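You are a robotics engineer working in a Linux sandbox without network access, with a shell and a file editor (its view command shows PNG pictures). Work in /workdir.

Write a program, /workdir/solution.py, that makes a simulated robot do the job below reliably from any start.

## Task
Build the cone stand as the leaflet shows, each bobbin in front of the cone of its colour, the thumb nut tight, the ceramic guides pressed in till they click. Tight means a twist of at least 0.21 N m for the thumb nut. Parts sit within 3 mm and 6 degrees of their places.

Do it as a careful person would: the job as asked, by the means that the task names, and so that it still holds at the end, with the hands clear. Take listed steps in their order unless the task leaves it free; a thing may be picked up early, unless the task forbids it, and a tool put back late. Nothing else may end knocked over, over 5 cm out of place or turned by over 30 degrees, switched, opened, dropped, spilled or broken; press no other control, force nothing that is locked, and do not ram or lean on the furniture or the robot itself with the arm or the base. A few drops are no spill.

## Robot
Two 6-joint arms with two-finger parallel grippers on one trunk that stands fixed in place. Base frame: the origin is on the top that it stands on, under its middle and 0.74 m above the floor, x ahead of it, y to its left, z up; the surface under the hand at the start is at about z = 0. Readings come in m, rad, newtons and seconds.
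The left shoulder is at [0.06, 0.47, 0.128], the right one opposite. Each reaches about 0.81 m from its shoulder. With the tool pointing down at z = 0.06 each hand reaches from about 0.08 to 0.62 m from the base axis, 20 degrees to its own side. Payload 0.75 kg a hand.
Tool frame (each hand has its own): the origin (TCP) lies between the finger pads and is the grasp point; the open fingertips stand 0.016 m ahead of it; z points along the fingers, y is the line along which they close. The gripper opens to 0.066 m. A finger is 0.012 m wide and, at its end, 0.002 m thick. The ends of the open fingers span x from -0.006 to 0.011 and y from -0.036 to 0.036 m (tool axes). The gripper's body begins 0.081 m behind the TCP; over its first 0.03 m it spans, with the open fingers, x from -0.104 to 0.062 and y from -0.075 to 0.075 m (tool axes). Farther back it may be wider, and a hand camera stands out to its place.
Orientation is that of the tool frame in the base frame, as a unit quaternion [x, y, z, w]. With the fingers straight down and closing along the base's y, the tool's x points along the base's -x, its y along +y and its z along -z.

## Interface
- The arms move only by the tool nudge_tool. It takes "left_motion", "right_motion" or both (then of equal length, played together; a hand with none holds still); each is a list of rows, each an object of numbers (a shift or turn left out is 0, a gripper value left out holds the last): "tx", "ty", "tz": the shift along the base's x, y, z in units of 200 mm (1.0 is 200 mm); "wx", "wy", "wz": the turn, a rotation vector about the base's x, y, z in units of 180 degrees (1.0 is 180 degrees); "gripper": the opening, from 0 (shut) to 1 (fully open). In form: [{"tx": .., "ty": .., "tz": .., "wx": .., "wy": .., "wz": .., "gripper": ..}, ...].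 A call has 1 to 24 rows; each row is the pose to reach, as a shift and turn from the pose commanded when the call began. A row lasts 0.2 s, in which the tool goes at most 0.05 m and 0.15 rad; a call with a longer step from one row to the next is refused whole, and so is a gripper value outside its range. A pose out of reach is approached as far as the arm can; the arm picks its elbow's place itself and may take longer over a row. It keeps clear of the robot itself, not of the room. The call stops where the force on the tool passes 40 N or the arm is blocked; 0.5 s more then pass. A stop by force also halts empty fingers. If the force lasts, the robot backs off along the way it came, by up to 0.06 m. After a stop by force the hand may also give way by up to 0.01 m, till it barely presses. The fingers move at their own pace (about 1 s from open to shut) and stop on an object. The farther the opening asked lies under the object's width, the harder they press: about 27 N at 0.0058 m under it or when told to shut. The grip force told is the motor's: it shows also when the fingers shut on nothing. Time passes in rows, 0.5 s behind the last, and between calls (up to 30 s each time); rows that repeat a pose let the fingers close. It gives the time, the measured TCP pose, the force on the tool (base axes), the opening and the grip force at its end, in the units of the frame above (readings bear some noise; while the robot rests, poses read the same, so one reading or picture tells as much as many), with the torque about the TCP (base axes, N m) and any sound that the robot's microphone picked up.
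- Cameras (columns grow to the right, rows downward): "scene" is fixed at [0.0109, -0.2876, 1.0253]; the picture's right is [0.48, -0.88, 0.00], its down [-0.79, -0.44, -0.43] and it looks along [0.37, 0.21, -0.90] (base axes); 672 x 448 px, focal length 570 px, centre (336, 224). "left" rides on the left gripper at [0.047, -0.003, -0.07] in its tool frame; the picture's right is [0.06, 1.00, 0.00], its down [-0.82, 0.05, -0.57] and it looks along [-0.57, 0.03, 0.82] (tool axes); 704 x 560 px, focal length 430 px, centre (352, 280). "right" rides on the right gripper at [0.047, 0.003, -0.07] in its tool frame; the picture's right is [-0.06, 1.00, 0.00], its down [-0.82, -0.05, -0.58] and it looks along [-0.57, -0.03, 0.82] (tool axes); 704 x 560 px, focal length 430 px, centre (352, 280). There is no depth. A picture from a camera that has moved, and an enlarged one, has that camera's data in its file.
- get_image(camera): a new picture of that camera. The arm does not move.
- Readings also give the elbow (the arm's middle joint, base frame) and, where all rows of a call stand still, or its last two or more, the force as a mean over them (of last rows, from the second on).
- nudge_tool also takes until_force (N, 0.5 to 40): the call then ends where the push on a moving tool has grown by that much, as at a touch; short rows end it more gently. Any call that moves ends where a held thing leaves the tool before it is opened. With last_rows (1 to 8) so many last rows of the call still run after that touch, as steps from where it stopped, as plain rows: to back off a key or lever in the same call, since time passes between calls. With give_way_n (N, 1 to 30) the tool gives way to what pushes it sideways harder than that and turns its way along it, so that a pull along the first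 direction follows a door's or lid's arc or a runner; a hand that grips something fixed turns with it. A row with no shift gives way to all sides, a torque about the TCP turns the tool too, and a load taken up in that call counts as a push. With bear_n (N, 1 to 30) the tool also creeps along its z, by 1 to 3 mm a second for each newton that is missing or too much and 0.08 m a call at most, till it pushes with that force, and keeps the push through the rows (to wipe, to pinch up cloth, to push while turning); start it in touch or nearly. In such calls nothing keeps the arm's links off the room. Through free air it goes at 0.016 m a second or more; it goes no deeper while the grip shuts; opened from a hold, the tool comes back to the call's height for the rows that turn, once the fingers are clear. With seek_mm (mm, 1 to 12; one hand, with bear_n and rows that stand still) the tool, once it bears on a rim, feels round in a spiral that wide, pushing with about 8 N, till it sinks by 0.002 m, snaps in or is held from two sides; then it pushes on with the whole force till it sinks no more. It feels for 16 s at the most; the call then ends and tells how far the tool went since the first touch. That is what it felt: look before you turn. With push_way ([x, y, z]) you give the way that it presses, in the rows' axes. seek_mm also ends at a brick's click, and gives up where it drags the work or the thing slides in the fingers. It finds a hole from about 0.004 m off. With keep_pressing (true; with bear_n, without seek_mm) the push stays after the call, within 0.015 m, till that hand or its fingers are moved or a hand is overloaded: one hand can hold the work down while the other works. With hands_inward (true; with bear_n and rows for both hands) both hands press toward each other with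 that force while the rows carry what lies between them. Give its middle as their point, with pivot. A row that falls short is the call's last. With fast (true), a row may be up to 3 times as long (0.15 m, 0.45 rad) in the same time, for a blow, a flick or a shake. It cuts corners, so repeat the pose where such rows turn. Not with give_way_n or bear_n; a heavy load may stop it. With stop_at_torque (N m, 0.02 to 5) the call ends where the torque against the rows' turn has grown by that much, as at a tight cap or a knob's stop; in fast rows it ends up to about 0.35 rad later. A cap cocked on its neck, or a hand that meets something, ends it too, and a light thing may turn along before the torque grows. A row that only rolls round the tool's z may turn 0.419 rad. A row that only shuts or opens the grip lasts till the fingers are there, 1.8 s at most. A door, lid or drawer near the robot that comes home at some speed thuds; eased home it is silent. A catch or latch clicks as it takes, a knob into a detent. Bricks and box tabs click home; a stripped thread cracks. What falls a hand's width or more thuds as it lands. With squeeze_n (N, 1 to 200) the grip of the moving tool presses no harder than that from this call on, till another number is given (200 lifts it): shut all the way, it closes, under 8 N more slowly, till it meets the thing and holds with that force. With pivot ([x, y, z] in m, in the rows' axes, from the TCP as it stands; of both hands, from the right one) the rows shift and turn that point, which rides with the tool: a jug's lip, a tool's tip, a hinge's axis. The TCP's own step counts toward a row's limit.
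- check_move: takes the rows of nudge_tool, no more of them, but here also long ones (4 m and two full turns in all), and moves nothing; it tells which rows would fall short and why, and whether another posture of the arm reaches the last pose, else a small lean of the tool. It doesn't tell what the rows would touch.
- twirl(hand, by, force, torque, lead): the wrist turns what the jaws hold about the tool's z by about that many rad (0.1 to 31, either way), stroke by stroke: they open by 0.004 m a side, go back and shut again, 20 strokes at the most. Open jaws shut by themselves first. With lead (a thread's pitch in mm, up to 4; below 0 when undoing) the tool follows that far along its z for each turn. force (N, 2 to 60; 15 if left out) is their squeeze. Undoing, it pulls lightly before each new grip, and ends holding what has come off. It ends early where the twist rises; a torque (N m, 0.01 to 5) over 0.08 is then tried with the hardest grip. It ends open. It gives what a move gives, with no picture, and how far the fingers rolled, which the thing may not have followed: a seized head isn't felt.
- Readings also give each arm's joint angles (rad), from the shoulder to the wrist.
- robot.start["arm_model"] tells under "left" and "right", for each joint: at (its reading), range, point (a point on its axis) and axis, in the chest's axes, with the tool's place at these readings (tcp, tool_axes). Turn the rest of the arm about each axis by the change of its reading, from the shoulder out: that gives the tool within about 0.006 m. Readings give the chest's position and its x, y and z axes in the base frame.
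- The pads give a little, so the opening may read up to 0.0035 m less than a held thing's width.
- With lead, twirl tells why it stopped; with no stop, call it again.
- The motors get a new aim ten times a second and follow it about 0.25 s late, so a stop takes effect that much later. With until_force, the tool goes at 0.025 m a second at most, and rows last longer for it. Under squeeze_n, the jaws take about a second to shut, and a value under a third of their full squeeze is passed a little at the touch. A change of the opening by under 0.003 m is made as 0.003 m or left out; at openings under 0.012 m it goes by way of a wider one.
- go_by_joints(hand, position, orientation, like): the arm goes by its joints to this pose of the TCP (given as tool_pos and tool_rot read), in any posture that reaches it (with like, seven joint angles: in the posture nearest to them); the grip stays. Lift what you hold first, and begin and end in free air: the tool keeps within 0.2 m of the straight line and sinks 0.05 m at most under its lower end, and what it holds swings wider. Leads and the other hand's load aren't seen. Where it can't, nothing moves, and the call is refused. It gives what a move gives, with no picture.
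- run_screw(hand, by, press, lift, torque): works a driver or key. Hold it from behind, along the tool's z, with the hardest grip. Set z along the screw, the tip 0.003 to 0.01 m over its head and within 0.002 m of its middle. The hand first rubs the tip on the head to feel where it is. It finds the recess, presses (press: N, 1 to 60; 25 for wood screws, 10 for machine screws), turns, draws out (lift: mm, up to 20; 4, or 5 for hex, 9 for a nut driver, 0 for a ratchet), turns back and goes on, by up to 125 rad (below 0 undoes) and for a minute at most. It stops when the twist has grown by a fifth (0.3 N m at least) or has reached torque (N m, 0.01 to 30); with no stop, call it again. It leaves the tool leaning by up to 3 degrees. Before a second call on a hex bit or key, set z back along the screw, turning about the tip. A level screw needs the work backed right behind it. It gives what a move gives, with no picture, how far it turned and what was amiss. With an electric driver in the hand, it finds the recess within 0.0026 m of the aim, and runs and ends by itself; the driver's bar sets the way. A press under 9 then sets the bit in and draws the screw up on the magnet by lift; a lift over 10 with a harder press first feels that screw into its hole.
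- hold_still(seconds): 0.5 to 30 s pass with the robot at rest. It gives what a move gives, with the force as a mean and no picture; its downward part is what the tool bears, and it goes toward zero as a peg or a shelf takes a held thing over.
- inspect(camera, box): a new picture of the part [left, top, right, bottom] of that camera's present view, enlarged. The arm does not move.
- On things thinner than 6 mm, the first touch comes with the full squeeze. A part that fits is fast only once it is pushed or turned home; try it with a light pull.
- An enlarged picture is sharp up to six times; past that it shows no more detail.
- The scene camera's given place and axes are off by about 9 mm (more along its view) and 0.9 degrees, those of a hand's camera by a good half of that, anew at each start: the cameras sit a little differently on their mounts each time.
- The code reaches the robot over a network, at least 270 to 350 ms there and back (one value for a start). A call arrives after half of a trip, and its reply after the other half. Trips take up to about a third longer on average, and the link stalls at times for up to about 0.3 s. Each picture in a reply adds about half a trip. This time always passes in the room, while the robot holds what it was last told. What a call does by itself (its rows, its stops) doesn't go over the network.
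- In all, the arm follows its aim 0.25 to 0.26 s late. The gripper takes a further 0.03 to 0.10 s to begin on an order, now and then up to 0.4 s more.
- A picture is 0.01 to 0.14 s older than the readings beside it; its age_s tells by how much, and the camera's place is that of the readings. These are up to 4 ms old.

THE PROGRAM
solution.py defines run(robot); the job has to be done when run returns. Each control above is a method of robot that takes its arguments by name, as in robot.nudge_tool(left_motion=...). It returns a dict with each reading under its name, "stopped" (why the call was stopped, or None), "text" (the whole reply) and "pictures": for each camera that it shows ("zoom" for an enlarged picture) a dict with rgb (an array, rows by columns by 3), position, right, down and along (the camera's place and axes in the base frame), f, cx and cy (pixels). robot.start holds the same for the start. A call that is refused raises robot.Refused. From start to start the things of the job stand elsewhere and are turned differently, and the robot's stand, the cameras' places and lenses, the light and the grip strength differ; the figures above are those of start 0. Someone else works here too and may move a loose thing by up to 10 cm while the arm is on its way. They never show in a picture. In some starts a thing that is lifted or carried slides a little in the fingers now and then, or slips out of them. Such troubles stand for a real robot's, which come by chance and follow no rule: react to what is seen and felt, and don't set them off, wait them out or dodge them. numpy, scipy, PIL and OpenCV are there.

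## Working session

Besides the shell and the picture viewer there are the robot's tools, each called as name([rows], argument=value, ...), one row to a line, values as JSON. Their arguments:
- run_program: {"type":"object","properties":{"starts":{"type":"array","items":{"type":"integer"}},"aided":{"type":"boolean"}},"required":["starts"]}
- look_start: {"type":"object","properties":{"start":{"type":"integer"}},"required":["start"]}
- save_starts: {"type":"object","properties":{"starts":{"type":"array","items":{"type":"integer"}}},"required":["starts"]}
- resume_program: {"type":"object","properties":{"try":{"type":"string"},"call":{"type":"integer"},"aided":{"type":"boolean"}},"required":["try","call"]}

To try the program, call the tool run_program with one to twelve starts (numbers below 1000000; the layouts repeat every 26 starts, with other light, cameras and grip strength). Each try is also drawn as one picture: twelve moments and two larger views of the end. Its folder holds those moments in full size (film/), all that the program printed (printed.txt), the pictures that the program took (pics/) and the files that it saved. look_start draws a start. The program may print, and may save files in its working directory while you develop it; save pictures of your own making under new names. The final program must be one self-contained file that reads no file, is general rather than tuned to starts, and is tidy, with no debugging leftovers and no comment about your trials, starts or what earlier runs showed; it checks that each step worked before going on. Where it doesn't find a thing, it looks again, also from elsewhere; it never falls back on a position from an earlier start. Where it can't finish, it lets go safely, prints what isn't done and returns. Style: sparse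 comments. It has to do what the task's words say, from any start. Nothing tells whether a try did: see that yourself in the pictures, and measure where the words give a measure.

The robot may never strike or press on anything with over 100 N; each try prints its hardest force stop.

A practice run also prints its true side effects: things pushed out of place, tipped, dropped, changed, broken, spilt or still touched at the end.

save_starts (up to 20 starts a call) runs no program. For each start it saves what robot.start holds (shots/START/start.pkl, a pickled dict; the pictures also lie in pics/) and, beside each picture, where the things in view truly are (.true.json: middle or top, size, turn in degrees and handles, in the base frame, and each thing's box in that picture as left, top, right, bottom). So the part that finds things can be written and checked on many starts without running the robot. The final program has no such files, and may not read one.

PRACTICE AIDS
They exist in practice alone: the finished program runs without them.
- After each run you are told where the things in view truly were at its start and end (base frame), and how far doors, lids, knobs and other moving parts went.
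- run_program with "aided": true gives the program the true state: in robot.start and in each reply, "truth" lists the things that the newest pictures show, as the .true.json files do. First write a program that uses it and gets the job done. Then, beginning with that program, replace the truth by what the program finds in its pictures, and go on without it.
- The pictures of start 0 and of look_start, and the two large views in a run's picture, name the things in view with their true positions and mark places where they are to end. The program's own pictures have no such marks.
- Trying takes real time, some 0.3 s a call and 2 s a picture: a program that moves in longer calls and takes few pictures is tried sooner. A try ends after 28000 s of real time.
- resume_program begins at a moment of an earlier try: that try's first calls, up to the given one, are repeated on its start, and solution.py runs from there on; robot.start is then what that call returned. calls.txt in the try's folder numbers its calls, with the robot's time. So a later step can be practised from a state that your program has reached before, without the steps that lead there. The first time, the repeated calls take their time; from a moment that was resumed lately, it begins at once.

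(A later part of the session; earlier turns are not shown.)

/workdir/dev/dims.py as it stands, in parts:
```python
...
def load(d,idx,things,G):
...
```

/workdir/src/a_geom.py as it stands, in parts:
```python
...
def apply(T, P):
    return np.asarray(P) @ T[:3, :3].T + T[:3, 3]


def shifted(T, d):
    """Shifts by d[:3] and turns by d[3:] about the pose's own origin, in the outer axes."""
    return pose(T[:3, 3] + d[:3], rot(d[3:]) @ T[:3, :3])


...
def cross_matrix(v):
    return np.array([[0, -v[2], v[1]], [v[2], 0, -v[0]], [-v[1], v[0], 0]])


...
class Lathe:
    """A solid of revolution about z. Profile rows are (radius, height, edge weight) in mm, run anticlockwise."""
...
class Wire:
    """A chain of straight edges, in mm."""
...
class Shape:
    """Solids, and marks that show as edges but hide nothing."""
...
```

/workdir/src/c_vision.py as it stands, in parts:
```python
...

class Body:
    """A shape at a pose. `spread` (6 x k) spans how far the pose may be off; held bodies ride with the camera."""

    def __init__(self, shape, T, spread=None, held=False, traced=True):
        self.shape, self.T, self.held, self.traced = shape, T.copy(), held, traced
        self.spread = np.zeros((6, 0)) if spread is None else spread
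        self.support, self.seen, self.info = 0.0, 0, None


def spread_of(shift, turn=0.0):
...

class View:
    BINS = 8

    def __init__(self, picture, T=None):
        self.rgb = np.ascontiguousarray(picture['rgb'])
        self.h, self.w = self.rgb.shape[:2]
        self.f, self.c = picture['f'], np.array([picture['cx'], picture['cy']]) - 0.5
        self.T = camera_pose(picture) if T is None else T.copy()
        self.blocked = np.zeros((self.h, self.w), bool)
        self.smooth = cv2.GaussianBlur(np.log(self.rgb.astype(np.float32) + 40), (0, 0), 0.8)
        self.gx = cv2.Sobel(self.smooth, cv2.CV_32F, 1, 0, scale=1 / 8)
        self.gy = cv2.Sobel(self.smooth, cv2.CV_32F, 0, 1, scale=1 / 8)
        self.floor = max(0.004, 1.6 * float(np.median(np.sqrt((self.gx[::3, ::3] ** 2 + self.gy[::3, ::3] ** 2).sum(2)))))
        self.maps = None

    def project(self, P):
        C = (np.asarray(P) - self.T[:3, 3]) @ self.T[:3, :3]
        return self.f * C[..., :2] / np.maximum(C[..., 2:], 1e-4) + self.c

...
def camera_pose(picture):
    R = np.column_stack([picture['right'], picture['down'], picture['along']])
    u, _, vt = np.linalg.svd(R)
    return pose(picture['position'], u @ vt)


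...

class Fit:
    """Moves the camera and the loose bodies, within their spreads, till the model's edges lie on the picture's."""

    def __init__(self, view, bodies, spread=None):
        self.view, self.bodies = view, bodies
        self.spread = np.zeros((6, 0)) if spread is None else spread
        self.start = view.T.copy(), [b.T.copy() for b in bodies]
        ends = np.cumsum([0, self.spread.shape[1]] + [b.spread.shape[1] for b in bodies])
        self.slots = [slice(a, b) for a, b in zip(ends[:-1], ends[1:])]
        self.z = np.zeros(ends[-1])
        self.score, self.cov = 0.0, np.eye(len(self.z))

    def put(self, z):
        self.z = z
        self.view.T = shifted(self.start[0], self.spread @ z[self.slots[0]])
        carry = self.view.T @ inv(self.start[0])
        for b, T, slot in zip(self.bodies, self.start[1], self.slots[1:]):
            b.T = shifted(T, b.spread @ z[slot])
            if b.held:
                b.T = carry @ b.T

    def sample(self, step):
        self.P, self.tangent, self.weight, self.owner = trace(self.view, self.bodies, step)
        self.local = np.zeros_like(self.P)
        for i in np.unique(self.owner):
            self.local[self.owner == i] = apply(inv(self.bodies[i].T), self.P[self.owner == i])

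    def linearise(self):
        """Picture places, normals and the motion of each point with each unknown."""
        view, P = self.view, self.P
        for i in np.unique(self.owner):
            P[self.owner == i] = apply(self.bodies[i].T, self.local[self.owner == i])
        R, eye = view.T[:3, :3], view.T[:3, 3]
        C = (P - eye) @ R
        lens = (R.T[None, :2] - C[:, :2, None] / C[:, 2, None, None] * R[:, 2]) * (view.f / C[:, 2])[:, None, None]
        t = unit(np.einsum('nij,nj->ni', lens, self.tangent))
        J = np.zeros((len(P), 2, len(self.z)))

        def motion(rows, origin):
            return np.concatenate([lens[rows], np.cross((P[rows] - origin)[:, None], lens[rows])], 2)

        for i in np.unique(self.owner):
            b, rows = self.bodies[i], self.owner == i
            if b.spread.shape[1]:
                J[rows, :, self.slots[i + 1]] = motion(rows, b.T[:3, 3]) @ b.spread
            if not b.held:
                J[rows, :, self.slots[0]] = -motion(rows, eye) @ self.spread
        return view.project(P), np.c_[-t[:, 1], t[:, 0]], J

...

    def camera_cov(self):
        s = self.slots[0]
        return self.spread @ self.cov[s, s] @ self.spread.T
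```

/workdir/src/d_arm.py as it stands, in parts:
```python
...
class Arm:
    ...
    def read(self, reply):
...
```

run_program(starts=[0,1,2,5,8,11,12,14,16,19,22,24], aided=true)

```text
start 0: the program ran to its end; ended at 31 s after 22 calls; force stops 0; side effects: none; picture: runs/009_start0/film.png
truly, at the start (base frame, m): cone stand base middle [0.331, -0.147, 0.021], turned 31.0 degrees; square mast middle [0.448, -0.493, 0.121], turned -92.0 degrees; spindle middle [0.331, 0.044, 0.062], turned 81.0 degrees; cone dish middle [0.358, 0.217, 0.015], turned 81.0 degrees; felt pad middle [0.261, 0.127, 0.02], turned 81.0 degrees; cone holder middle [0.26, 0.252, 0.027], turned 110.0 degrees; brown thread cone middle [0.428, 0.115, 0.05], turned 81.0 degrees; large brown bobbin middle [0.391, -0.52, 0.015], turned 176.0 degrees; spindle middle [0.411, 0.031, 0.062], turned 81.0 degrees; cone dish middle [0.344, 0.128, 0.015], turned 81.0 degrees; felt pad middle [0.25, 0.05, 0.02], turned 81.0 degrees; cone holder middle [0.275, 0.192, 0.027], turned 81.0 degrees; blue thread cone middle [0.442, 0.204, 0.05], turned 81.0 degrees; large blue bobbin middle [0.375, -0.45, 0.015], turned 88.0 degrees; guide arm middle [0.301, -0.418, 0.022], turned -92.0 degrees; thick washer middle [0.446, -0.418, 0.019], turned 88.0 degrees
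truly, at the end (base frame, m): cone stand base middle [0.331, -0.147, 0.021], turned 31.0 degrees; square mast middle [0.448, -0.493, 0.121], turned -92.0 degrees; spindle middle [0.331, 0.044, 0.062], turned 81.0 degrees; cone dish middle [0.358, 0.217, 0.015], turned 81.0 degrees; felt pad middle [0.261, 0.127, 0.02], turned 81.0 degrees; cone holder middle [0.26, 0.252, 0.027], turned 110.0 degrees; brown thread cone middle [0.428, 0.115, 0.05], turned 81.0 degrees; large brown bobbin middle [0.391, -0.52, 0.015], turned 176.0 degrees; spindle middle [0.411, 0.031, 0.062], turned 81.0 degrees; cone dish middle [0.344, 0.128, 0.015], turned 81.0 degrees; felt pad middle [0.25, 0.05, 0.02], turned 81.0 degrees; cone holder middle [0.275, 0.192, 0.027], turned 81.0 degrees; blue thread cone middle [0.442, 0.204, 0.05], turned 81.0 degrees; large blue bobbin middle [0.375, -0.45, 0.015], turned 88.0 degrees; guide arm middle [0.301, -0.418, 0.022], turned -92.0 degrees; thick washer middle [0.446, -0.418, 0.019], turned 88.0 degrees

start 1: the program ran to its end; ended at 30 s after 22 calls; force stops 0; side effects: none; picture: runs/009_start1/film.png
truly, at the start (base frame, m): cone stand base middle [0.346, -0.155, 0.021], turned -151.0 degrees; square mast middle [0.457, -0.477, 0.121], turned -85.0 degrees; spindle middle [0.353, 0.057, 0.062], turned 87.0 degrees; cone dish middle [0.361, 0.232, 0.015], turned 87.0 degrees; felt pad middle [0.274, 0.133, 0.02], turned 87.0 degrees; cone holder middle [0.284, 0.255, 0.027], turned 87.0 degrees; brown thread cone middle [0.442, 0.138, 0.05], turned 87.0 degrees; large brown bobbin middle [0.384, -0.498, 0.015], turned 95.0 degrees; spindle middle [0.433, 0.053, 0.062], turned 87.0 degrees;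 cone dish middle [0.357, 0.142, 0.015], turned 87.0 degrees; felt pad middle [0.271, 0.055, 0.02], turned 87.0 degrees; cone holder middle [0.417, 0.199, 0.027], turned 3.0 degrees; blue thread cone middle [0.466, 0.261, 0.05], turned -20.0 degrees; large blue bobbin middle [0.379, -0.443, 0.015], turned 95.0 degrees; guide arm middle [0.302, -0.42, 0.022], turned -85.0 degrees; thick washer middle [0.446, -0.403, 0.019], turned 95.0 degrees
truly, at the end (base frame, m): cone stand base middle [0.346, -0.155, 0.021], turned -151.0 degrees; square mast middle [0.457, -0.477, 0.121], turned -85.0 degrees; spindle middle [0.353, 0.057, 0.062], turned 87.0 degrees; cone dish middle [0.361, 0.232, 0.015], turned 87.0 degrees; felt pad middle [0.274, 0.133, 0.02], turned 87.0 degrees; cone holder middle [0.284, 0.255, 0.027], turned 87.0 degrees; brown thread cone middle [0.442, 0.138, 0.05], turned 87.0 degrees; large brown bobbin middle [0.384, -0.498, 0.015], turned 95.0 degrees; spindle middle [0.433, 0.053, 0.062], turned 87.0 degrees; cone dish middle [0.357, 0.142, 0.015], turned 87.0 degrees; felt pad middle [0.271, 0.055, 0.02], turned 87.0 degrees; cone holder middle [0.417, 0.199, 0.027], turned 3.0 degrees; blue thread cone middle [0.466, 0.261, 0.05], turned -20.0 degrees; large blue bobbin middle [0.379, -0.443, 0.015], turned 95.0 degrees; guide arm middle [0.302, -0.42, 0.022], turned -85.0 degrees; thick washer middle [0.446, -0.403, 0.019], turned 95.0 degrees

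start 2: the program ran to its end; ended at 29 s after 22 calls; force stops 0; side effects: none; picture: runs/009_start2/film.png
truly, at the start (base frame, m): cone stand base middle [0.367, -0.016, 0.021], turned 22.0 degrees; square mast middle [0.439, -0.385, 0.121], turned -96.0 degrees; spindle middle [0.355, 0.14, 0.062], turned 90.0 degrees; cone dish middle [0.355, 0.315, 0.015], turned 90.0 degrees; felt pad middle [0.273, 0.212, 0.02], turned 90.0 degrees; cone holder middle [0.274, 0.391, 0.011], turned -33.0 degrees; brown thread cone middle [0.44, 0.225, 0.05], turned 90.0 degrees; large brown bobbin middle [0.363, -0.392, 0.015], turned 84.0 degrees; spindle middle [0.435, 0.14, 0.062], turned 90.0 degrees; cone dish middle [0.355, 0.225, 0.015], turned 90.0 degrees; felt pad middle [0.273, 0.134, 0.02], turned 90.0 degrees; cone holder middle [0.277, 0.278, 0.027], turned 90.0 degrees; blue thread cone middle [0.44, 0.315, 0.05], turned 90.0 degrees; large blue bobbin middle [0.355, -0.324, 0.015], turned -10.0 degrees; guide arm middle [0.297, -0.3, 0.022], turned -96.0 degrees; thick washer middle [0.442, -0.31, 0.019], turned 84.0 degrees
truly, at the end (base frame, m): cone stand base middle [0.367, -0.016, 0.021], turned 22.0 degrees; square mast middle [0.439, -0.385, 0.121], turned -96.0 degrees; spindle middle [0.355, 0.14, 0.062], turned 90.0 degrees; cone dish middle [0.355, 0.315, 0.015], turned 90.0 degrees; felt pad middle [0.273, 0.212, 0.02], turned 90.0 degrees; cone holder middle [0.274, 0.391, 0.011], turned -33.0 degrees; brown thread cone middle [0.44, 0.225, 0.05], turned 90.0 degrees; large brown bobbin middle [0.363, -0.392, 0.015], turned 84.0 degrees; spindle middle [0.435, 0.14, 0.062], turned 90.0 degrees; cone dish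 middle [0.355, 0.225, 0.015], turned 90.0 degrees; felt pad middle [0.273, 0.134, 0.02], turned 90.0 degrees; cone holder middle [0.277, 0.278, 0.027], turned 90.0 degrees; blue thread cone middle [0.44, 0.315, 0.05], turned 90.0 degrees; large blue bobbin middle [0.355, -0.324, 0.015], turned -10.0 degrees; guide arm middle [0.297, -0.3, 0.022], turned -96.0 degrees; thick washer middle [0.442, -0.31, 0.019], turned 84.0 degrees

start 5: the program ran to its end; ended at 31 s after 22 calls; force stops 0; side effects: none; picture: runs/009_start5/film.png
truly, at the start (base frame, m): cone stand base middle [0.357, -0.152, 0.021], turned 6.0 degrees; square mast middle [0.424, -0.476, 0.121], turned -91.0 degrees; spindle middle [0.355, 0.04, 0.062], turned 90.0 degrees; cone dish middle [0.355, 0.215, 0.015], turned 90.0 degrees; felt pad middle [0.273, 0.112, 0.02], turned 90.0 degrees; cone holder middle [0.28, 0.196, 0.027], turned 34.0 degrees; brown thread cone middle [0.44, 0.125, 0.05], turned 90.0 degrees; large brown bobbin middle [0.348, -0.489, 0.015], turned 89.0 degrees; spindle middle [0.435, 0.04, 0.062], turned 90.0 degrees; cone dish middle [0.355, 0.125, 0.015], turned 90.0 degrees; felt pad middle [0.273, 0.034, 0.02], turned 90.0 degrees; cone holder middle [0.507, 0.015, 0.011], turned 79.0 degrees; blue thread cone middle [0.44, 0.215, 0.05], turned 90.0 degrees; large blue bobbin middle [0.35, -0.434, 0.015], turned 89.0 degrees; guide arm middle [0.275, -0.402, 0.022], turned -91.0 degrees; thick washer middle [0.42, -0.401, 0.019], turned 89.0 degrees
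truly, at the end (base frame, m): cone stand base middle [0.357, -0.152, 0.021], turned 6.0 degrees; square mast middle [0.424, -0.476, 0.121], turned -91.0 degrees; spindle middle [0.355, 0.04, 0.062], turned 90.0 degrees; cone dish middle [0.355, 0.215, 0.015], turned 90.0 degrees; felt pad middle [0.273, 0.112, 0.02], turned 90.0 degrees; cone holder middle [0.28, 0.196, 0.027], turned 34.0 degrees; brown thread cone middle [0.44, 0.125, 0.05], turned 90.0 degrees; large brown bobbin middle [0.348, -0.489, 0.015], turned 89.0 degrees; spindle middle [0.435, 0.04, 0.062], turned 90.0 degrees; cone dish middle [0.355, 0.125, 0.015], turned 90.0 degrees; felt pad middle [0.273, 0.034, 0.02], turned 90.0 degrees; cone holder middle [0.507, 0.015, 0.011], turned 79.0 degrees; blue thread cone middle [0.44, 0.215, 0.05], turned 90.0 degrees; large blue bobbin middle [0.35, -0.434, 0.015], turned 89.0 degrees; guide arm middle [0.275, -0.402, 0.022], turned -91.0 degrees; thick washer middle [0.42, -0.401, 0.019], turned 89.0 degrees

start 8: the program ran to its end; ended at 31 s after 22 calls; force stops 0; side effects: none; picture: runs/009_start8/film.png
truly, at the start (base frame, m): cone stand base middle [0.318, -0.109, 0.021], turned -89.0 degrees; square mast middle [0.428, -0.453, 0.121], turned -94.0 degrees; spindle middle [0.355, 0.09, 0.062], turned 90.0 degrees; cone dish middle [0.357, 0.298, 0.015], turned -176.0 degrees; felt pad middle [0.273, 0.162, 0.02], turned 90.0 degrees; cone holder middle [0.262, 0.34, 0.011], turned 177.0 degrees; brown thread cone middle [0.44, 0.175, 0.05], turned 90.0 degrees; large brown bobbin middle [0.352, -0.462, 0.015], turned 86.0 degrees; spindle middle [0.435, 0.09, 0.062], turned 90.0 degrees; cone dish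 middle [0.355, 0.175, 0.015], turned 90.0 degrees; felt pad middle [0.273, 0.084, 0.02], turned 90.0 degrees; cone holder middle [0.265, 0.252, 0.027], turned -104.0 degrees; blue thread cone middle [0.44, 0.265, 0.05], turned 90.0 degrees; large blue bobbin middle [0.356, -0.408, 0.015], turned 86.0 degrees; guide arm middle [0.283, -0.372, 0.022], turned -94.0 degrees; thick washer middle [0.428, -0.378, 0.019], turned 86.0 degrees
truly, at the end (base frame, m): cone stand base middle [0.318, -0.109, 0.021], turned -89.0 degrees; square mast middle [0.428, -0.453, 0.121], turned -94.0 degrees; spindle middle [0.355, 0.09, 0.062], turned 90.0 degrees; cone dish middle [0.357, 0.298, 0.015], turned -176.0 degrees; felt pad middle [0.273, 0.162, 0.02], turned 90.0 degrees; cone holder middle [0.262, 0.34, 0.011], turned 177.0 degrees; brown thread cone middle [0.44, 0.175, 0.05], turned 90.0 degrees; large brown bobbin middle [0.352, -0.462, 0.015], turned 86.0 degrees; spindle middle [0.435, 0.09, 0.062], turned 90.0 degrees; cone dish middle [0.355, 0.175, 0.015], turned 90.0 degrees; felt pad middle [0.273, 0.084, 0.02], turned 90.0 degrees; cone holder middle [0.265, 0.252, 0.027], turned -104.0 degrees; blue thread cone middle [0.44, 0.265, 0.05], turned 90.0 degrees; large blue bobbin middle [0.356, -0.408, 0.015], turned 86.0 degrees; guide arm middle [0.283, -0.372, 0.022], turned -94.0 degrees; thick washer middle [0.428, -0.378, 0.019], turned 86.0 degrees

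start 11: the program ran to its end; ended at 32 s after 22 calls; force stops 0; side effects: none; picture: runs/009_start11/film.png
truly, at the start (base frame, m): cone stand base middle [0.35, -0.132, 0.021], turned 9.0 degrees; square mast middle [0.435, -0.492, 0.121], turned -82.0 degrees; spindle middle [0.349, 0.04, 0.062], turned 91.0 degrees; cone dish middle [0.347, 0.215, 0.015], turned 91.0 degrees; felt pad middle [0.266, 0.111, 0.02], turned 91.0 degrees; cone holder middle [0.265, 0.28, 0.011], turned -176.0 degrees; brown thread cone middle [0.433, 0.126, 0.05], turned 91.0 degrees; large brown bobbin middle [0.363, -0.517, 0.015], turned 98.0 degrees; spindle middle [0.429, 0.041, 0.062], turned 91.0 degrees; cone dish middle [0.348, 0.125, 0.015], turned 91.0 degrees; felt pad middle [0.267, 0.033, 0.02], turned 91.0 degrees; cone holder middle [0.288, 0.187, 0.027], turned -17.0 degrees; blue thread cone middle [0.432, 0.216, 0.05], turned 91.0 degrees; large blue bobbin middle [0.355, -0.463, 0.015], turned 98.0 degrees; guide arm middle [0.277, -0.443, 0.022], turned -82.0 degrees; thick washer middle [0.42, -0.418, 0.019], turned 98.0 degrees
truly, at the end (base frame, m): cone stand base middle [0.35, -0.132, 0.021], turned 9.0 degrees; square mast middle [0.435, -0.492, 0.121], turned -82.0 degrees; spindle middle [0.349, 0.04, 0.062], turned 91.0 degrees; cone dish middle [0.347, 0.215, 0.015], turned 91.0 degrees; felt pad middle [0.266, 0.111, 0.02], turned 91.0 degrees; cone holder middle [0.265, 0.28, 0.011], turned -176.0 degrees; brown thread cone middle [0.433, 0.126, 0.05], turned 91.0 degrees; large brown bobbin middle [0.363, -0.517, 0.015], turned 98.0 degrees; spindle middle [0.429, 0.041, 0.062], turned 91.0 degrees; cone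 dish middle [0.348, 0.125, 0.015], turned 91.0 degrees; felt pad middle [0.267, 0.033, 0.02], turned 91.0 degrees; cone holder middle [0.288, 0.187, 0.027], turned -17.0 degrees; blue thread cone middle [0.432, 0.216, 0.05], turned 91.0 degrees; large blue bobbin middle [0.355, -0.463, 0.015], turned 98.0 degrees; guide arm middle [0.277, -0.443, 0.022], turned -82.0 degrees; thick washer middle [0.42, -0.418, 0.019], turned 98.0 degrees

start 12: the program ran to its end; ended at 31 s after 22 calls; force stops 0; side effects: none; picture: runs/009_start12/film.png
truly, at the start (base frame, m): cone stand base middle [0.361, -0.199, 0.021], turned 173.0 degrees; square mast middle [0.449, -0.505, 0.121], turned -89.0 degrees; spindle middle [0.344, 0.042, 0.062], turned 84.0 degrees; cone dish middle [0.362, 0.216, 0.015], turned 84.0 degrees; felt pad middle [0.27, 0.122, 0.02], turned 84.0 degrees; cone holder middle [0.287, 0.244, 0.027], turned 84.0 degrees; brown thread cone middle [0.437, 0.118, 0.05], turned 84.0 degrees; large brown bobbin middle [0.374, -0.521, 0.015], turned 91.0 degrees; spindle middle [0.423, 0.034, 0.062], turned 84.0 degrees; cone dish middle [0.353, 0.127, 0.015], turned 84.0 degrees; felt pad middle [0.261, 0.045, 0.02], turned 84.0 degrees; cone holder middle [0.281, 0.187, 0.027], turned 84.0 degrees; blue thread cone middle [0.463, 0.24, 0.05], turned -138.0 degrees; large blue bobbin middle [0.373, -0.466, 0.015], turned 91.0 degrees; guide arm middle [0.298, -0.437, 0.022], turned -89.0 degrees; thick washer middle [0.443, -0.43, 0.019], turned 91.0 degrees
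truly, at the end (base frame, m): cone stand base middle [0.361, -0.199, 0.021], turned 173.0 degrees; spindle middle [0.344, 0.042, 0.062], turned 84.0 degrees; cone dish middle [0.362, 0.216, 0.015], turned 84.0 degrees; felt pad middle [0.27, 0.122, 0.02], turned 84.0 degrees; cone holder middle [0.287, 0.244, 0.027], turned 84.0 degrees; brown thread cone middle [0.437, 0.118, 0.05], turned 84.0 degrees; large brown bobbin middle [0.374, -0.521, 0.015], turned 91.0 degrees; spindle middle [0.423, 0.034, 0.062], turned 84.0 degrees; cone dish middle [0.353, 0.127, 0.015], turned 84.0 degrees; felt pad middle [0.261, 0.045, 0.02], turned 84.0 degrees; cone holder middle [0.281, 0.187, 0.027], turned 84.0 degrees; blue thread cone middle [0.463, 0.24, 0.05], turned -138.0 degrees; large blue bobbin middle [0.373, -0.466, 0.015], turned 91.0 degrees; guide arm middle [0.298, -0.437, 0.022], turned -89.0 degrees; thick washer middle [0.443, -0.43, 0.019], turned 91.0 degrees; thumb nut middle [0.441, -0.36, 0.018], turned 91.0 degrees

start 14: the program ran to its end; ended at 32 s after 22 calls; force stops 0; side effects: none; picture: runs/009_start14/film.png
truly, at the start (base frame, m): cone stand base middle [0.31, -0.004, 0.021], turned 51.0 degrees; square mast middle [0.435, -0.35, 0.121], turned -90.0 degrees; spindle middle [0.345, 0.189, 0.062], turned 86.0 degrees; cone dish middle [0.356, 0.364, 0.015], turned 86.0 degrees; felt pad middle [0.267, 0.266, 0.02], turned 86.0 degrees; cone holder middle [0.272, 0.408, 0.027], turned 132.0 degrees; brown thread cone middle [0.435, 0.269, 0.05], turned 86.0 degrees; large brown bobbin middle [0.36, -0.365, 0.015], turned 90.0 degrees; spindle middle [0.425, 0.184, 0.062], turned 86.0 degrees; cone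 dish middle [0.35, 0.274, 0.015], turned 86.0 degrees; felt pad middle [0.262, 0.189, 0.02], turned 86.0 degrees; cone holder middle [0.276, 0.332, 0.027], turned 86.0 degrees; blue thread cone middle [0.441, 0.359, 0.05], turned 86.0 degrees; large blue bobbin middle [0.36, -0.31, 0.015], turned 90.0 degrees; guide arm middle [0.285, -0.28, 0.022], turned -90.0 degrees; thick washer middle [0.43, -0.275, 0.019], turned 90.0 degrees
truly, at the end (base frame, m): cone stand base middle [0.31, -0.004, 0.021], turned 51.0 degrees; square mast middle [0.435, -0.35, 0.121], turned -90.0 degrees; spindle middle [0.345, 0.189, 0.062], turned 86.0 degrees; cone dish middle [0.356, 0.364, 0.015], turned 86.0 degrees; felt pad middle [0.267, 0.266, 0.02], turned 86.0 degrees; cone holder middle [0.272, 0.408, 0.027], turned 132.0 degrees; brown thread cone middle [0.435, 0.269, 0.05], turned 86.0 degrees; large brown bobbin middle [0.36, -0.365, 0.015], turned 90.0 degrees; spindle middle [0.425, 0.184, 0.062], turned 86.0 degrees; cone dish middle [0.35, 0.274, 0.015], turned 86.0 degrees; felt pad middle [0.262, 0.189, 0.02], turned 86.0 degrees; cone holder middle [0.276, 0.332, 0.027], turned 86.0 degrees; blue thread cone middle [0.441, 0.359, 0.05], turned 86.0 degrees; large blue bobbin middle [0.36, -0.31, 0.015], turned 90.0 degrees; guide arm middle [0.285, -0.28, 0.022], turned -90.0 degrees; thick washer middle [0.43, -0.275, 0.019], turned 90.0 degrees

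start 16: the program ran to its end; ended at 30 s after 22 calls; force stops 0; side effects: none; picture: runs/009_start16/film.png
truly, at the start (base frame, m): cone stand base middle [0.319, -0.08, 0.021], turned -156.0 degrees; square mast middle [0.429, -0.401, 0.121], turned -87.0 degrees; spindle middle [0.33, 0.126, 0.062], turned 81.0 degrees; cone dish middle [0.357, 0.299, 0.015], turned 81.0 degrees; felt pad middle [0.26, 0.21, 0.02], turned 81.0 degrees; cone holder middle [0.268, 0.369, 0.022], turned 106.0 degrees; brown thread cone middle [0.427, 0.197, 0.05], turned 81.0 degrees; large brown bobbin middle [0.355, -0.42, 0.015], turned 93.0 degrees; spindle middle [0.409, 0.114, 0.062], turned 81.0 degrees; cone dish middle [0.343, 0.21, 0.015], turned 81.0 degrees; felt pad middle [0.248, 0.133, 0.02], turned 81.0 degrees; cone holder middle [0.257, 0.277, 0.027], turned -132.0 degrees; blue thread cone middle [0.441, 0.286, 0.05], turned 81.0 degrees; large blue bobbin middle [0.336, -0.351, 0.015], turned 118.0 degrees; guide arm middle [0.276, -0.339, 0.022], turned -87.0 degrees; thick washer middle [0.421, -0.327, 0.019], turned 93.0 degrees
truly, at the end (base frame, m): cone stand base middle [0.319, -0.08, 0.021], turned -156.0 degrees; square mast middle [0.429, -0.401, 0.121], turned -87.0 degrees; spindle middle [0.33, 0.126, 0.062], turned 81.0 degrees; cone dish middle [0.357, 0.299, 0.015], turned 81.0 degrees; felt pad middle [0.26, 0.21, 0.02], turned 81.0 degrees; cone holder middle [0.268, 0.369, 0.022], turned 106.0 degrees; brown thread cone middle [0.427, 0.197, 0.05], turned 81.0 degrees; large brown bobbin middle [0.355, -0.42, 0.015], turned 93.0 degrees; spindle middle [0.409, 0.114, 0.062], turned 81.0 degrees;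 cone dish middle [0.343, 0.21, 0.015], turned 81.0 degrees; felt pad middle [0.248, 0.133, 0.02], turned 81.0 degrees; cone holder middle [0.257, 0.277, 0.027], turned -132.0 degrees; blue thread cone middle [0.441, 0.286, 0.05], turned 81.0 degrees; large blue bobbin middle [0.336, -0.351, 0.015], turned 118.0 degrees; guide arm middle [0.276, -0.339, 0.022], turned -87.0 degrees; thick washer middle [0.421, -0.327, 0.019], turned 93.0 degrees

start 19: the program ran to its end; ended at 32 s after 22 calls; force stops 0; side effects: none; picture: runs/009_start19/film.png
truly, at the start (base frame, m): cone stand base middle [0.325, -0.089, 0.021], turned -96.0 degrees; square mast middle [0.431, -0.433, 0.121], turned -85.0 degrees; spindle middle [0.355, 0.09, 0.062], turned 90.0 degrees; cone dish middle [0.355, 0.265, 0.015], turned 90.0 degrees; felt pad middle [0.273, 0.162, 0.02], turned 90.0 degrees; cone holder middle [0.253, 0.334, 0.011], turned -179.0 degrees; brown thread cone middle [0.44, 0.175, 0.05], turned 90.0 degrees; large brown bobbin middle [0.358, -0.455, 0.015], turned 95.0 degrees; spindle middle [0.435, 0.09, 0.062], turned 90.0 degrees; cone dish middle [0.355, 0.175, 0.015], turned 90.0 degrees; felt pad middle [0.273, 0.084, 0.02], turned 90.0 degrees; cone holder middle [0.277, 0.228, 0.027], turned 90.0 degrees; blue thread cone middle [0.44, 0.265, 0.05], turned 90.0 degrees; large blue bobbin middle [0.353, -0.4, 0.015], turned 95.0 degrees; guide arm middle [0.276, -0.377, 0.022], turned -85.0 degrees; thick washer middle [0.419, -0.358, 0.019], turned 95.0 degrees
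truly, at the end (base frame, m): cone stand base middle [0.325, -0.089, 0.021], turned -96.0 degrees; square mast middle [0.431, -0.433, 0.121], turned -85.0 degrees; spindle middle [0.355, 0.09, 0.062], turned 90.0 degrees; cone dish middle [0.355, 0.265, 0.015], turned 90.0 degrees; felt pad middle [0.273, 0.162, 0.02], turned 90.0 degrees; cone holder middle [0.253, 0.334, 0.011], turned -179.0 degrees; brown thread cone middle [0.44, 0.175, 0.05], turned 90.0 degrees; large brown bobbin middle [0.358, -0.455, 0.015], turned 95.0 degrees; spindle middle [0.435, 0.09, 0.062], turned 90.0 degrees; cone dish middle [0.355, 0.175, 0.015], turned 90.0 degrees; felt pad middle [0.273, 0.084, 0.02], turned 90.0 degrees; cone holder middle [0.277, 0.228, 0.027], turned 90.0 degrees; blue thread cone middle [0.44, 0.265, 0.05], turned 90.0 degrees; large blue bobbin middle [0.353, -0.4, 0.015], turned 95.0 degrees; guide arm middle [0.276, -0.377, 0.022], turned -85.0 degrees; thick washer middle [0.419, -0.358, 0.019], turned 95.0 degrees

start 22: the program ran to its end; ended at 30 s after 22 calls; force stops 0; side effects: none; picture: runs/009_start22/film.png
truly, at the start (base frame, m): cone stand base middle [0.324, 0.0, 0.021], turned -162.0 degrees; square mast middle [0.438, -0.343, 0.121], turned -85.0 degrees; spindle middle [0.355, 0.19, 0.062], turned 90.0 degrees; cone dish middle [0.355, 0.365, 0.015], turned 90.0 degrees; felt pad middle [0.273, 0.262, 0.02], turned 90.0 degrees; cone holder middle [0.203, 0.398, 0.011], turned 103.0 degrees; brown thread cone middle [0.44, 0.275, 0.05], turned 90.0 degrees; large brown bobbin middle [0.364, -0.364, 0.015], turned 95.0 degrees; spindle middle [0.435, 0.19, 0.062], turned 90.0 degrees; cone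 dish middle [0.355, 0.275, 0.015], turned 90.0 degrees; felt pad middle [0.273, 0.184, 0.02], turned 90.0 degrees; cone holder middle [0.291, 0.339, 0.027], turned 92.0 degrees; blue thread cone middle [0.44, 0.365, 0.05], turned 90.0 degrees; large blue bobbin middle [0.36, -0.309, 0.015], turned 95.0 degrees; guide arm middle [0.282, -0.286, 0.022], turned -85.0 degrees; thick washer middle [0.426, -0.268, 0.019], turned 95.0 degrees
truly, at the end (base frame, m): cone stand base middle [0.324, 0.0, 0.021], turned -162.0 degrees; square mast middle [0.438, -0.343, 0.121], turned -85.0 degrees; spindle middle [0.355, 0.19, 0.062], turned 90.0 degrees; cone dish middle [0.355, 0.365, 0.015], turned 90.0 degrees; felt pad middle [0.273, 0.262, 0.02], turned 90.0 degrees; cone holder middle [0.203, 0.398, 0.011], turned 103.0 degrees; brown thread cone middle [0.44, 0.275, 0.05], turned 90.0 degrees; large brown bobbin middle [0.364, -0.364, 0.015], turned 95.0 degrees; spindle middle [0.435, 0.19, 0.062], turned 90.0 degrees; cone dish middle [0.355, 0.275, 0.015], turned 90.0 degrees; felt pad middle [0.273, 0.184, 0.02], turned 90.0 degrees; cone holder middle [0.291, 0.339, 0.027], turned 92.0 degrees; blue thread cone middle [0.44, 0.365, 0.05], turned 90.0 degrees; large blue bobbin middle [0.36, -0.309, 0.015], turned 95.0 degrees; guide arm middle [0.282, -0.286, 0.022], turned -85.0 degrees; thick washer middle [0.426, -0.268, 0.019], turned 95.0 degrees

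start 24: the program ran to its end; ended at 32 s after 22 calls; force stops 0; side effects: none; picture: runs/009_start24/film.png
truly, at the start (base frame, m): cone stand base middle [0.362, -0.158, 0.021], turned 160.0 degrees; square mast middle [0.465, -0.477, 0.121], turned -86.0 degrees; spindle middle [0.355, 0.04, 0.062], turned 90.0 degrees; cone dish middle [0.355, 0.215, 0.015], turned 90.0 degrees; felt pad middle [0.273, 0.112, 0.02], turned 90.0 degrees; cone holder middle [0.277, 0.235, 0.027], turned 90.0 degrees; brown thread cone middle [0.44, 0.125, 0.05], turned 90.0 degrees; large brown bobbin middle [0.392, -0.498, 0.015], turned 94.0 degrees; spindle middle [0.435, 0.04, 0.062], turned 90.0 degrees; cone dish middle [0.355, 0.125, 0.015], turned 90.0 degrees; felt pad middle [0.273, 0.034, 0.02], turned 90.0 degrees; cone holder middle [0.204, 0.243, 0.011], turned -113.0 degrees; blue thread cone middle [0.44, 0.215, 0.05], turned 90.0 degrees; large blue bobbin middle [0.388, -0.443, 0.015], turned 94.0 degrees; guide arm middle [0.311, -0.419, 0.022], turned -86.0 degrees; thick washer middle [0.455, -0.403, 0.019], turned 94.0 degrees
truly, at the end (base frame, m): cone stand base middle [0.362, -0.158, 0.021], turned 160.0 degrees; square mast middle [0.465, -0.477, 0.121], turned -86.0 degrees; spindle middle [0.355, 0.04, 0.062], turned 90.0 degrees; cone dish middle [0.355, 0.215, 0.015], turned 90.0 degrees; felt pad middle [0.273, 0.112, 0.02], turned 90.0 degrees; cone holder middle [0.277, 0.235, 0.027], turned 90.0 degrees; brown thread cone middle [0.44, 0.125, 0.05], turned 90.0 degrees; large brown bobbin middle [0.392, -0.498, 0.015], turned 94.0 degrees; spindle middle [0.435, 0.04, 0.062], turned 90.0 degrees; cone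 dish middle [0.355, 0.125, 0.015], turned 90.0 degrees; felt pad middle [0.273, 0.034, 0.02], turned 90.0 degrees; cone holder middle [0.204, 0.243, 0.011], turned -113.0 degrees; blue thread cone middle [0.44, 0.215, 0.05], turned 90.0 degrees; large blue bobbin middle [0.388, -0.443, 0.015], turned 94.0 degrees; guide arm middle [0.311, -0.419, 0.022], turned -86.0 degrees; thick washer middle [0.455, -0.403, 0.019], turned 94.0 degrees
```

```bash
cd /workdir
python3 - <<'EOF'
import pickle,cv2,numpy as np
ims=[]
for s in (12,19,24,1):
    d=pickle.load(open(f'/workdir/runs/009_start{s}/data.pkl','rb'))
    im=d['pics'][12]['rgb'][:,:,::-1]; ims.append((255*(im/255.)**.6).astype(np.uint8))
cv2.imwrite('/workdir/v/a.png',np.vstack([np.hstack(ims[:2]),np.hstack(ims[2:])]))
EOF
```

```text
(no output)
```

View /workdir/v/a.png

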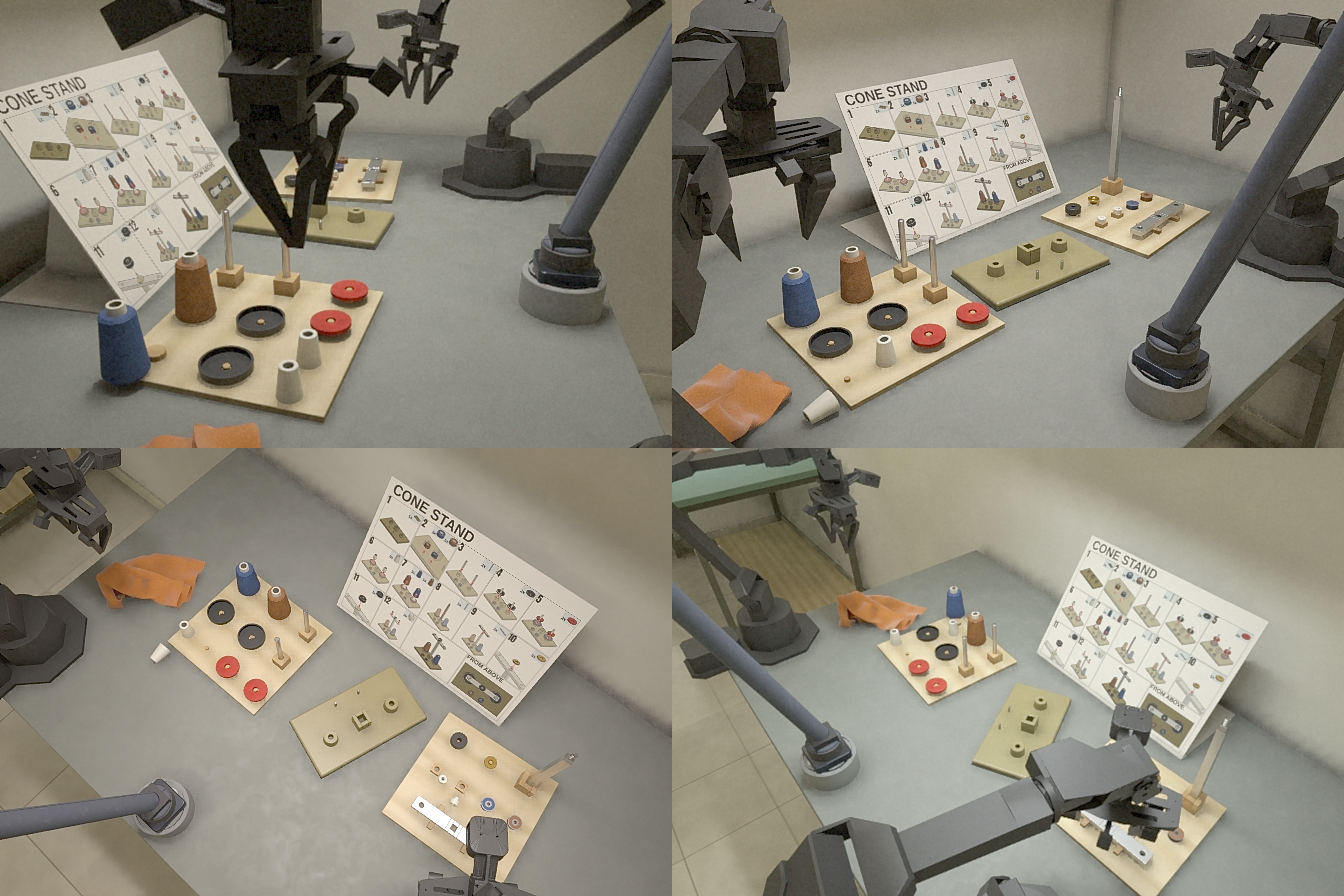

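```bash
cd /workdir && cat > src/b_parts.py <<'EOF'
# ---------------------------------------------------------------- the kit, in mm

TRAY_TOP, PLATE_TOP = 9, 14.1
BOSSES, PINS, SOCKET = ((-68, 10), (68, 10)), ((-26, -45), (26, -45)), (0, 10)


def block(x, y, half, top):
    return Box((x - half, y - half, TRAY_TOP), (x + half, y + half, top), 0.7, (1, 0.7, 0.7))


def base_shape():
    z, y, wall, hole = PLATE_TOP, SOCKET[1], 14.3, 7.3
    boss = [(5.25, z, 0), (15, z, 0.5), (13, 31.5, 0.7), (12.5, 32, 0), (5.85, 32, 0), (5.25, 31.4, 1)]
    pin = [(0, z, 0), (2.6, z, 0.3), (2.6, 29, 0), (1.7, 30, 0.5), (0, 30, 0)]
    return Shape(Box((-120, -65, 1), (120, 65, z), 4.6, (1, 0, 0.3)),
                 *[Lathe(boss, (*at, 0)) for at in BOSSES], *[Lathe(pin, (*at, 0)) for at in PINS],
                 Box((-wall, y - wall, z), (-hole, y + wall, 42), 0.8), Box((hole, y - wall, z), (wall, y + wall, 42), 0.8),
                 Box((-hole, y - wall, z), (hole, y - hole, 42), 0.8), Box((-hole, y + hole, z), (hole, y + wall, 42), 0.8),
                 marks=[Box((-118.6, -63.6, 0), (118.6, 63.6, 1), 0, (0, 0, 0.5))])


def circle(radius, x, y, z):
    return Lathe([(radius, z, 1), (radius, z, 0)], (x, y, 0))


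SHAPES = {
    'base': base_shape(),
    'left tray': Shape(Box((-120, -125, 0), (120, 125, TRAY_TOP), 1), block(0, -90, 13.6, 31), block(80, -90, 13.6, 31)),
    'right tray': Shape(Box((-115, -120, 0), (115, 120, TRAY_TOP), 1), block(75, -70, 16.6, 39),
                        block(0, 25, 9, 18), block(0, 80, 9, 18),
                        *[Box((-100, y - 4, TRAY_TOP), (-50, y + 4, 17), 0.7) for y in (-30, 30)]),
    'spindle': Shape(Lathe([(0, 0, 0), (4, 0, 0), (5, 1, 0), (5, 104, 0), (4, 105, 1), (0, 105, 0)])),
    'dish': Shape(Lathe([(5.6, 0, 0), (29, 0, 1), (29, 11, 1), (26.2, 11, 0.5), (26.2, 4, 0.2), (5.6, 4, 0.5)])),
    'felt': Shape(Lathe([(5.7, 0, 0), (24, 0, 1), (24, 6, 1), (5.7, 6, 1)])),
    'holder': Shape(Lathe([(5.5, 0, 0.5), (14, 0, 1), (9.5, 36, 1), (5.5, 36, 1)])),
    'cone': Shape(Lathe([(14, 0, 0), (23, 0, 0), (25, 2, 0.5), (18.5, 70, 0.3), (9.4, 73, 1), (9.4, 82, 1), (5.9, 82, 1)])),
    'bobbin': Shape(Lathe([(3, 0, 0), (13, 0, 1), (13, 11, 1), (6, 11, 0.5), (3, 11, 0.7)])),
    'mast': Shape(Box((-7, -7, 0), (7, 7, 201), 0.5, (1, 1, 1)), Box((-5, -5, 201), (5, 5, 209), 0.3),
                  Lathe([(0, 209, 0), (4, 209, 0), (4, 224, 0), (3.2, 225, 1), (0, 225, 0)])),
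    'guide arm': Shape(Box((-82, -12, 0), (82, 12, 9), 0.4, (1, 1, 1)),
                       marks=[circle(5.35, -68, 0, 9), circle(5.35, 68, 0, 9), Box((-5.7, -5.7, 9), (5.7, 5.7, 9), 0, (1, 1, 1))]),
    'washer': Shape(Lathe([(4.5, 0, 0), (12, 0, 1), (12, 4, 1), (4.5, 4, 1)])),
    'nut': Shape(Lathe([(4.3, 0, 0), (10, 0, 0), (10, 7, 0), (16, 7, 1), (16, 18, 1), (4.3, 18, 1)])),
    'guide': Shape(Lathe([(2, 0, 0), (4.8, 0, 1), (4.8, 7.5, 0), (7.9, 7.5, 1), (7.9, 15.7, 1), (4, 16.2, 0.7), (2, 14.2, 0.7)])),
}

# Where each part belongs on its tray: kind, x, y, height of its foot, turn in degrees.
TRAYS = {
    'left tray': [('spindle', 0, -90, 9, 0), ('spindle', 80, -90, 9, 0), ('dish', 0, -5, 9, 0), ('dish', 0, 85, 9, 0),
                  ('felt', -82, -96, 17, 0), ('felt', -82, -18, 17, 0), ('holder', -78, 48, 9, 0),
                  ('holder', -78, 105, 9, 0), ('cone', 85, -5, 9, 0), ('cone', 85, 85, 9, 0)],
    'right tray': [('bobbin', 0, -30, 9, 0), ('bobbin', 0, -85, 9, 0), ('mast', 75, -70, 9, 0), ('guide arm', -75, 0, 17, 90),
                   ('washer', 70, 5, 17, 0), ('nut', 70, 75, 9, 0), ('guide', 0, 25, 10.5, 0), ('guide', 0, 80, 10.5, 0)],
}

# One finger in tool axes, y counted outwards from its tip's inner face.
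FINGER_BACK = ((-21, 5.4, -39.4), (-1.4, 0, 16.7), (9.3, 0, 16.7))
FINGER_FRONT = ((9.9, 0.6, 13.7), (19.4, 22.8, -35))
PAD = np.array([4, 0, 11]) * MM


def finger_points(points, opening, side):
    return (np.array(points, float) + EY * opening / 2 / MM) * (1, side, 1)


def finger_shape(opening):
    return Shape(marks=[Wire(*finger_points(line, opening, side)) for line in (FINGER_BACK, FINGER_FRONT) for side in (-1, 1)])
EOF
cat > src/c_belief.py <<'EOF'
# ---------------------------------------------------------------- what is believed

def doubt(shift, turn=0.0, pivot=(0, 0, 0)):
    """The covariance of a pose that may be off by so many mm and degrees, turning about a point beside its origin."""
    L = np.diag(np.r_[np.ones(3) * shift * MM, np.ones(3) * turn * DEG])
    L[:3, 3:] = cross_matrix(pivot) @ L[3:, 3:]
    return L @ L.T


class Belief:
    """One Kalman filter over the errors of all frames: joints, hands, cameras and things."""

    def __init__(self):
        self.frames, self.P = [], np.zeros((0, 0))

    def add(self, frame):
        self.frames.append(frame)
        self.P = np.pad(self.P, (0, 6))
        return slice(len(self.P) - 6, len(self.P))

    def factor(self, H):
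        """Writes the errors H x as L z with z of unit spread; G z is then the error of all frames."""
        scale = np.tile(np.repeat([1.0, 0.05], 3), len(H) // 6)[:, None]
        PH = self.P @ (H * scale).T
        value, axes = np.linalg.eigh(H * scale @ PH)
        keep = value > (0.01 * MM) ** 2
        size, axes = np.sqrt(value[keep]), axes[:, keep]
        return axes * size / scale, PH @ axes / size

    def update(self, G, z, cov):
        step = G @ z
        for frame in self.frames:
            frame.correct(step[frame.slot])
        self.P -= G @ (np.eye(len(z)) - cov) @ G.T


class Frame:
    """A pose that rides on a parent. Its error is a shift and a turn in the parent's axes."""

    def __init__(self, belief, parent, local, cov):
        self.belief, self.slot = belief, belief.add(self)
        self.reset(parent, local, cov)

    def reset(self, parent, local, cov):
        self.parent, self.local = parent, local.copy()
        self.fade(0.0, cov)

    def fade(self, kept, cov):
        P = self.belief.P
        P[self.slot] *= kept
        P[:, self.slot] *= kept
        P[self.slot, self.slot] += cov

    def loosen(self, cov):
        self.fade(1.0, cov)

    def correct(self, step):
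        self.local = shifted(self.local, step)

    @property
    def T(self):
        return self.local if self.parent is None else self.parent.T @ self.local

    def motion(self, point):
        """How a point on this frame moves and turns with the errors of all frames."""
        if self.parent is None:
            M, R = np.zeros((6, len(self.belief.P))), np.eye(3)
        else:
            M, R = self.parent.motion(point), self.parent.T[:3, :3]
        M[:, self.slot] += np.block([[R, cross_matrix(self.T[:3, 3] - point) @ R], [0 * R, R]])
        return M

    def rides_on(self, frame):
        return self is frame or (isinstance(self.parent, Frame) and self.parent.rides_on(frame))


class Thing(Frame):
    def __init__(self, belief, kind):
        super().__init__(belief, None, np.eye(4), doubt(0))
        self.kind, self.shape = kind, SHAPES.get(kind)
        self.known = self.fitted = False
        self.colour = None

    def put(self, T, cov, parent=None):
        self.reset(parent, T if parent is None else inv(parent.T) @ T, cov)
        self.known = True

    def at(self, x=0.0, y=0.0, z=0.0):
        return apply(self.T, np.array([x, y, z]) * MM)

    @property
    def axis(self):
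        return self.T[:3, 2]
EOF
python3 - <<'EOF'
s=open('/workdir/old/c_vision.py').read()
a=s.index('class Body:'); b=s.index('class View:')
s=s[:a]+'''class Body:
    """A shape at a pose, as a picture is compared with it. `spread` maps a fit's unknowns to its shift and turn."""

    def __init__(self, shape, T, spread=None, traced=True):
        self.shape, self.T, self.spread, self.traced = shape, T.copy(), spread, traced
        self.support = self.seen = 0.0


'''+s[b:]
s=s.replace('''    def __init__(self, picture, T=None):''','''    def __init__(self, picture, camera):''').replace('''self.T = camera_pose(picture) if T is None else T.copy()''','''self.camera, self.T = camera, camera.T''')
a=s.index('class Fit:'); b=s.index('    def sample(self, step):')
s=s[:a]+'''class Fit:
    """Moves the camera and the bodies, within their spreads, till the model's edges lie on the picture's."""

    def __init__(self, view, bodies, spread):
        self.view, self.bodies, self.spread = view, bodies, spread
        self.start = view.T.copy(), [b.T.copy() for b in bodies]
        self.z = np.zeros(spread.shape[1])
        self.score, self.cov = 0.0, np.eye(len(self.z))

    def put(self, z):
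        self.z = z
        self.view.T = shifted(self.start[0], self.spread @ z)
        for b, T in zip(self.bodies, self.start[1]):
            if b.spread is not None:
                b.T = shifted(T, b.spread @ z)

'''+s[b:]
a=s.index('        J = np.zeros((len(P), 2, len(self.z)))'); b=s.index('        return view.project(P), np.c_[-t')
s=s[:a]+'''
        def motion(rows, origin):
            return np.concatenate([lens[rows], np.cross((P[rows] - origin)[:, None], lens[rows])], 2)

        J = -motion(slice(None), eye) @ self.spread
        for i in np.unique(self.owner):
            b, rows = self.bodies[i], self.owner == i
            if b.spread is not None:
                J[rows] += motion(rows, b.T[:3, 3]) @ b.spread
'''+s[b:]
s=s[:s.index('\n    def camera_cov')]
open('/workdir/src/d_vision.py','w').write(s)
EOF
rm src/c_vision.py; git init -q . 2>/dev/null; mv src/d_arm.py src/e_arm.py; ls src; git --version
```

```text
__pycache__
a_geom.py
b_parts.py
c_belief.py
d_vision.py
e_arm.pybash: git: command not found
```

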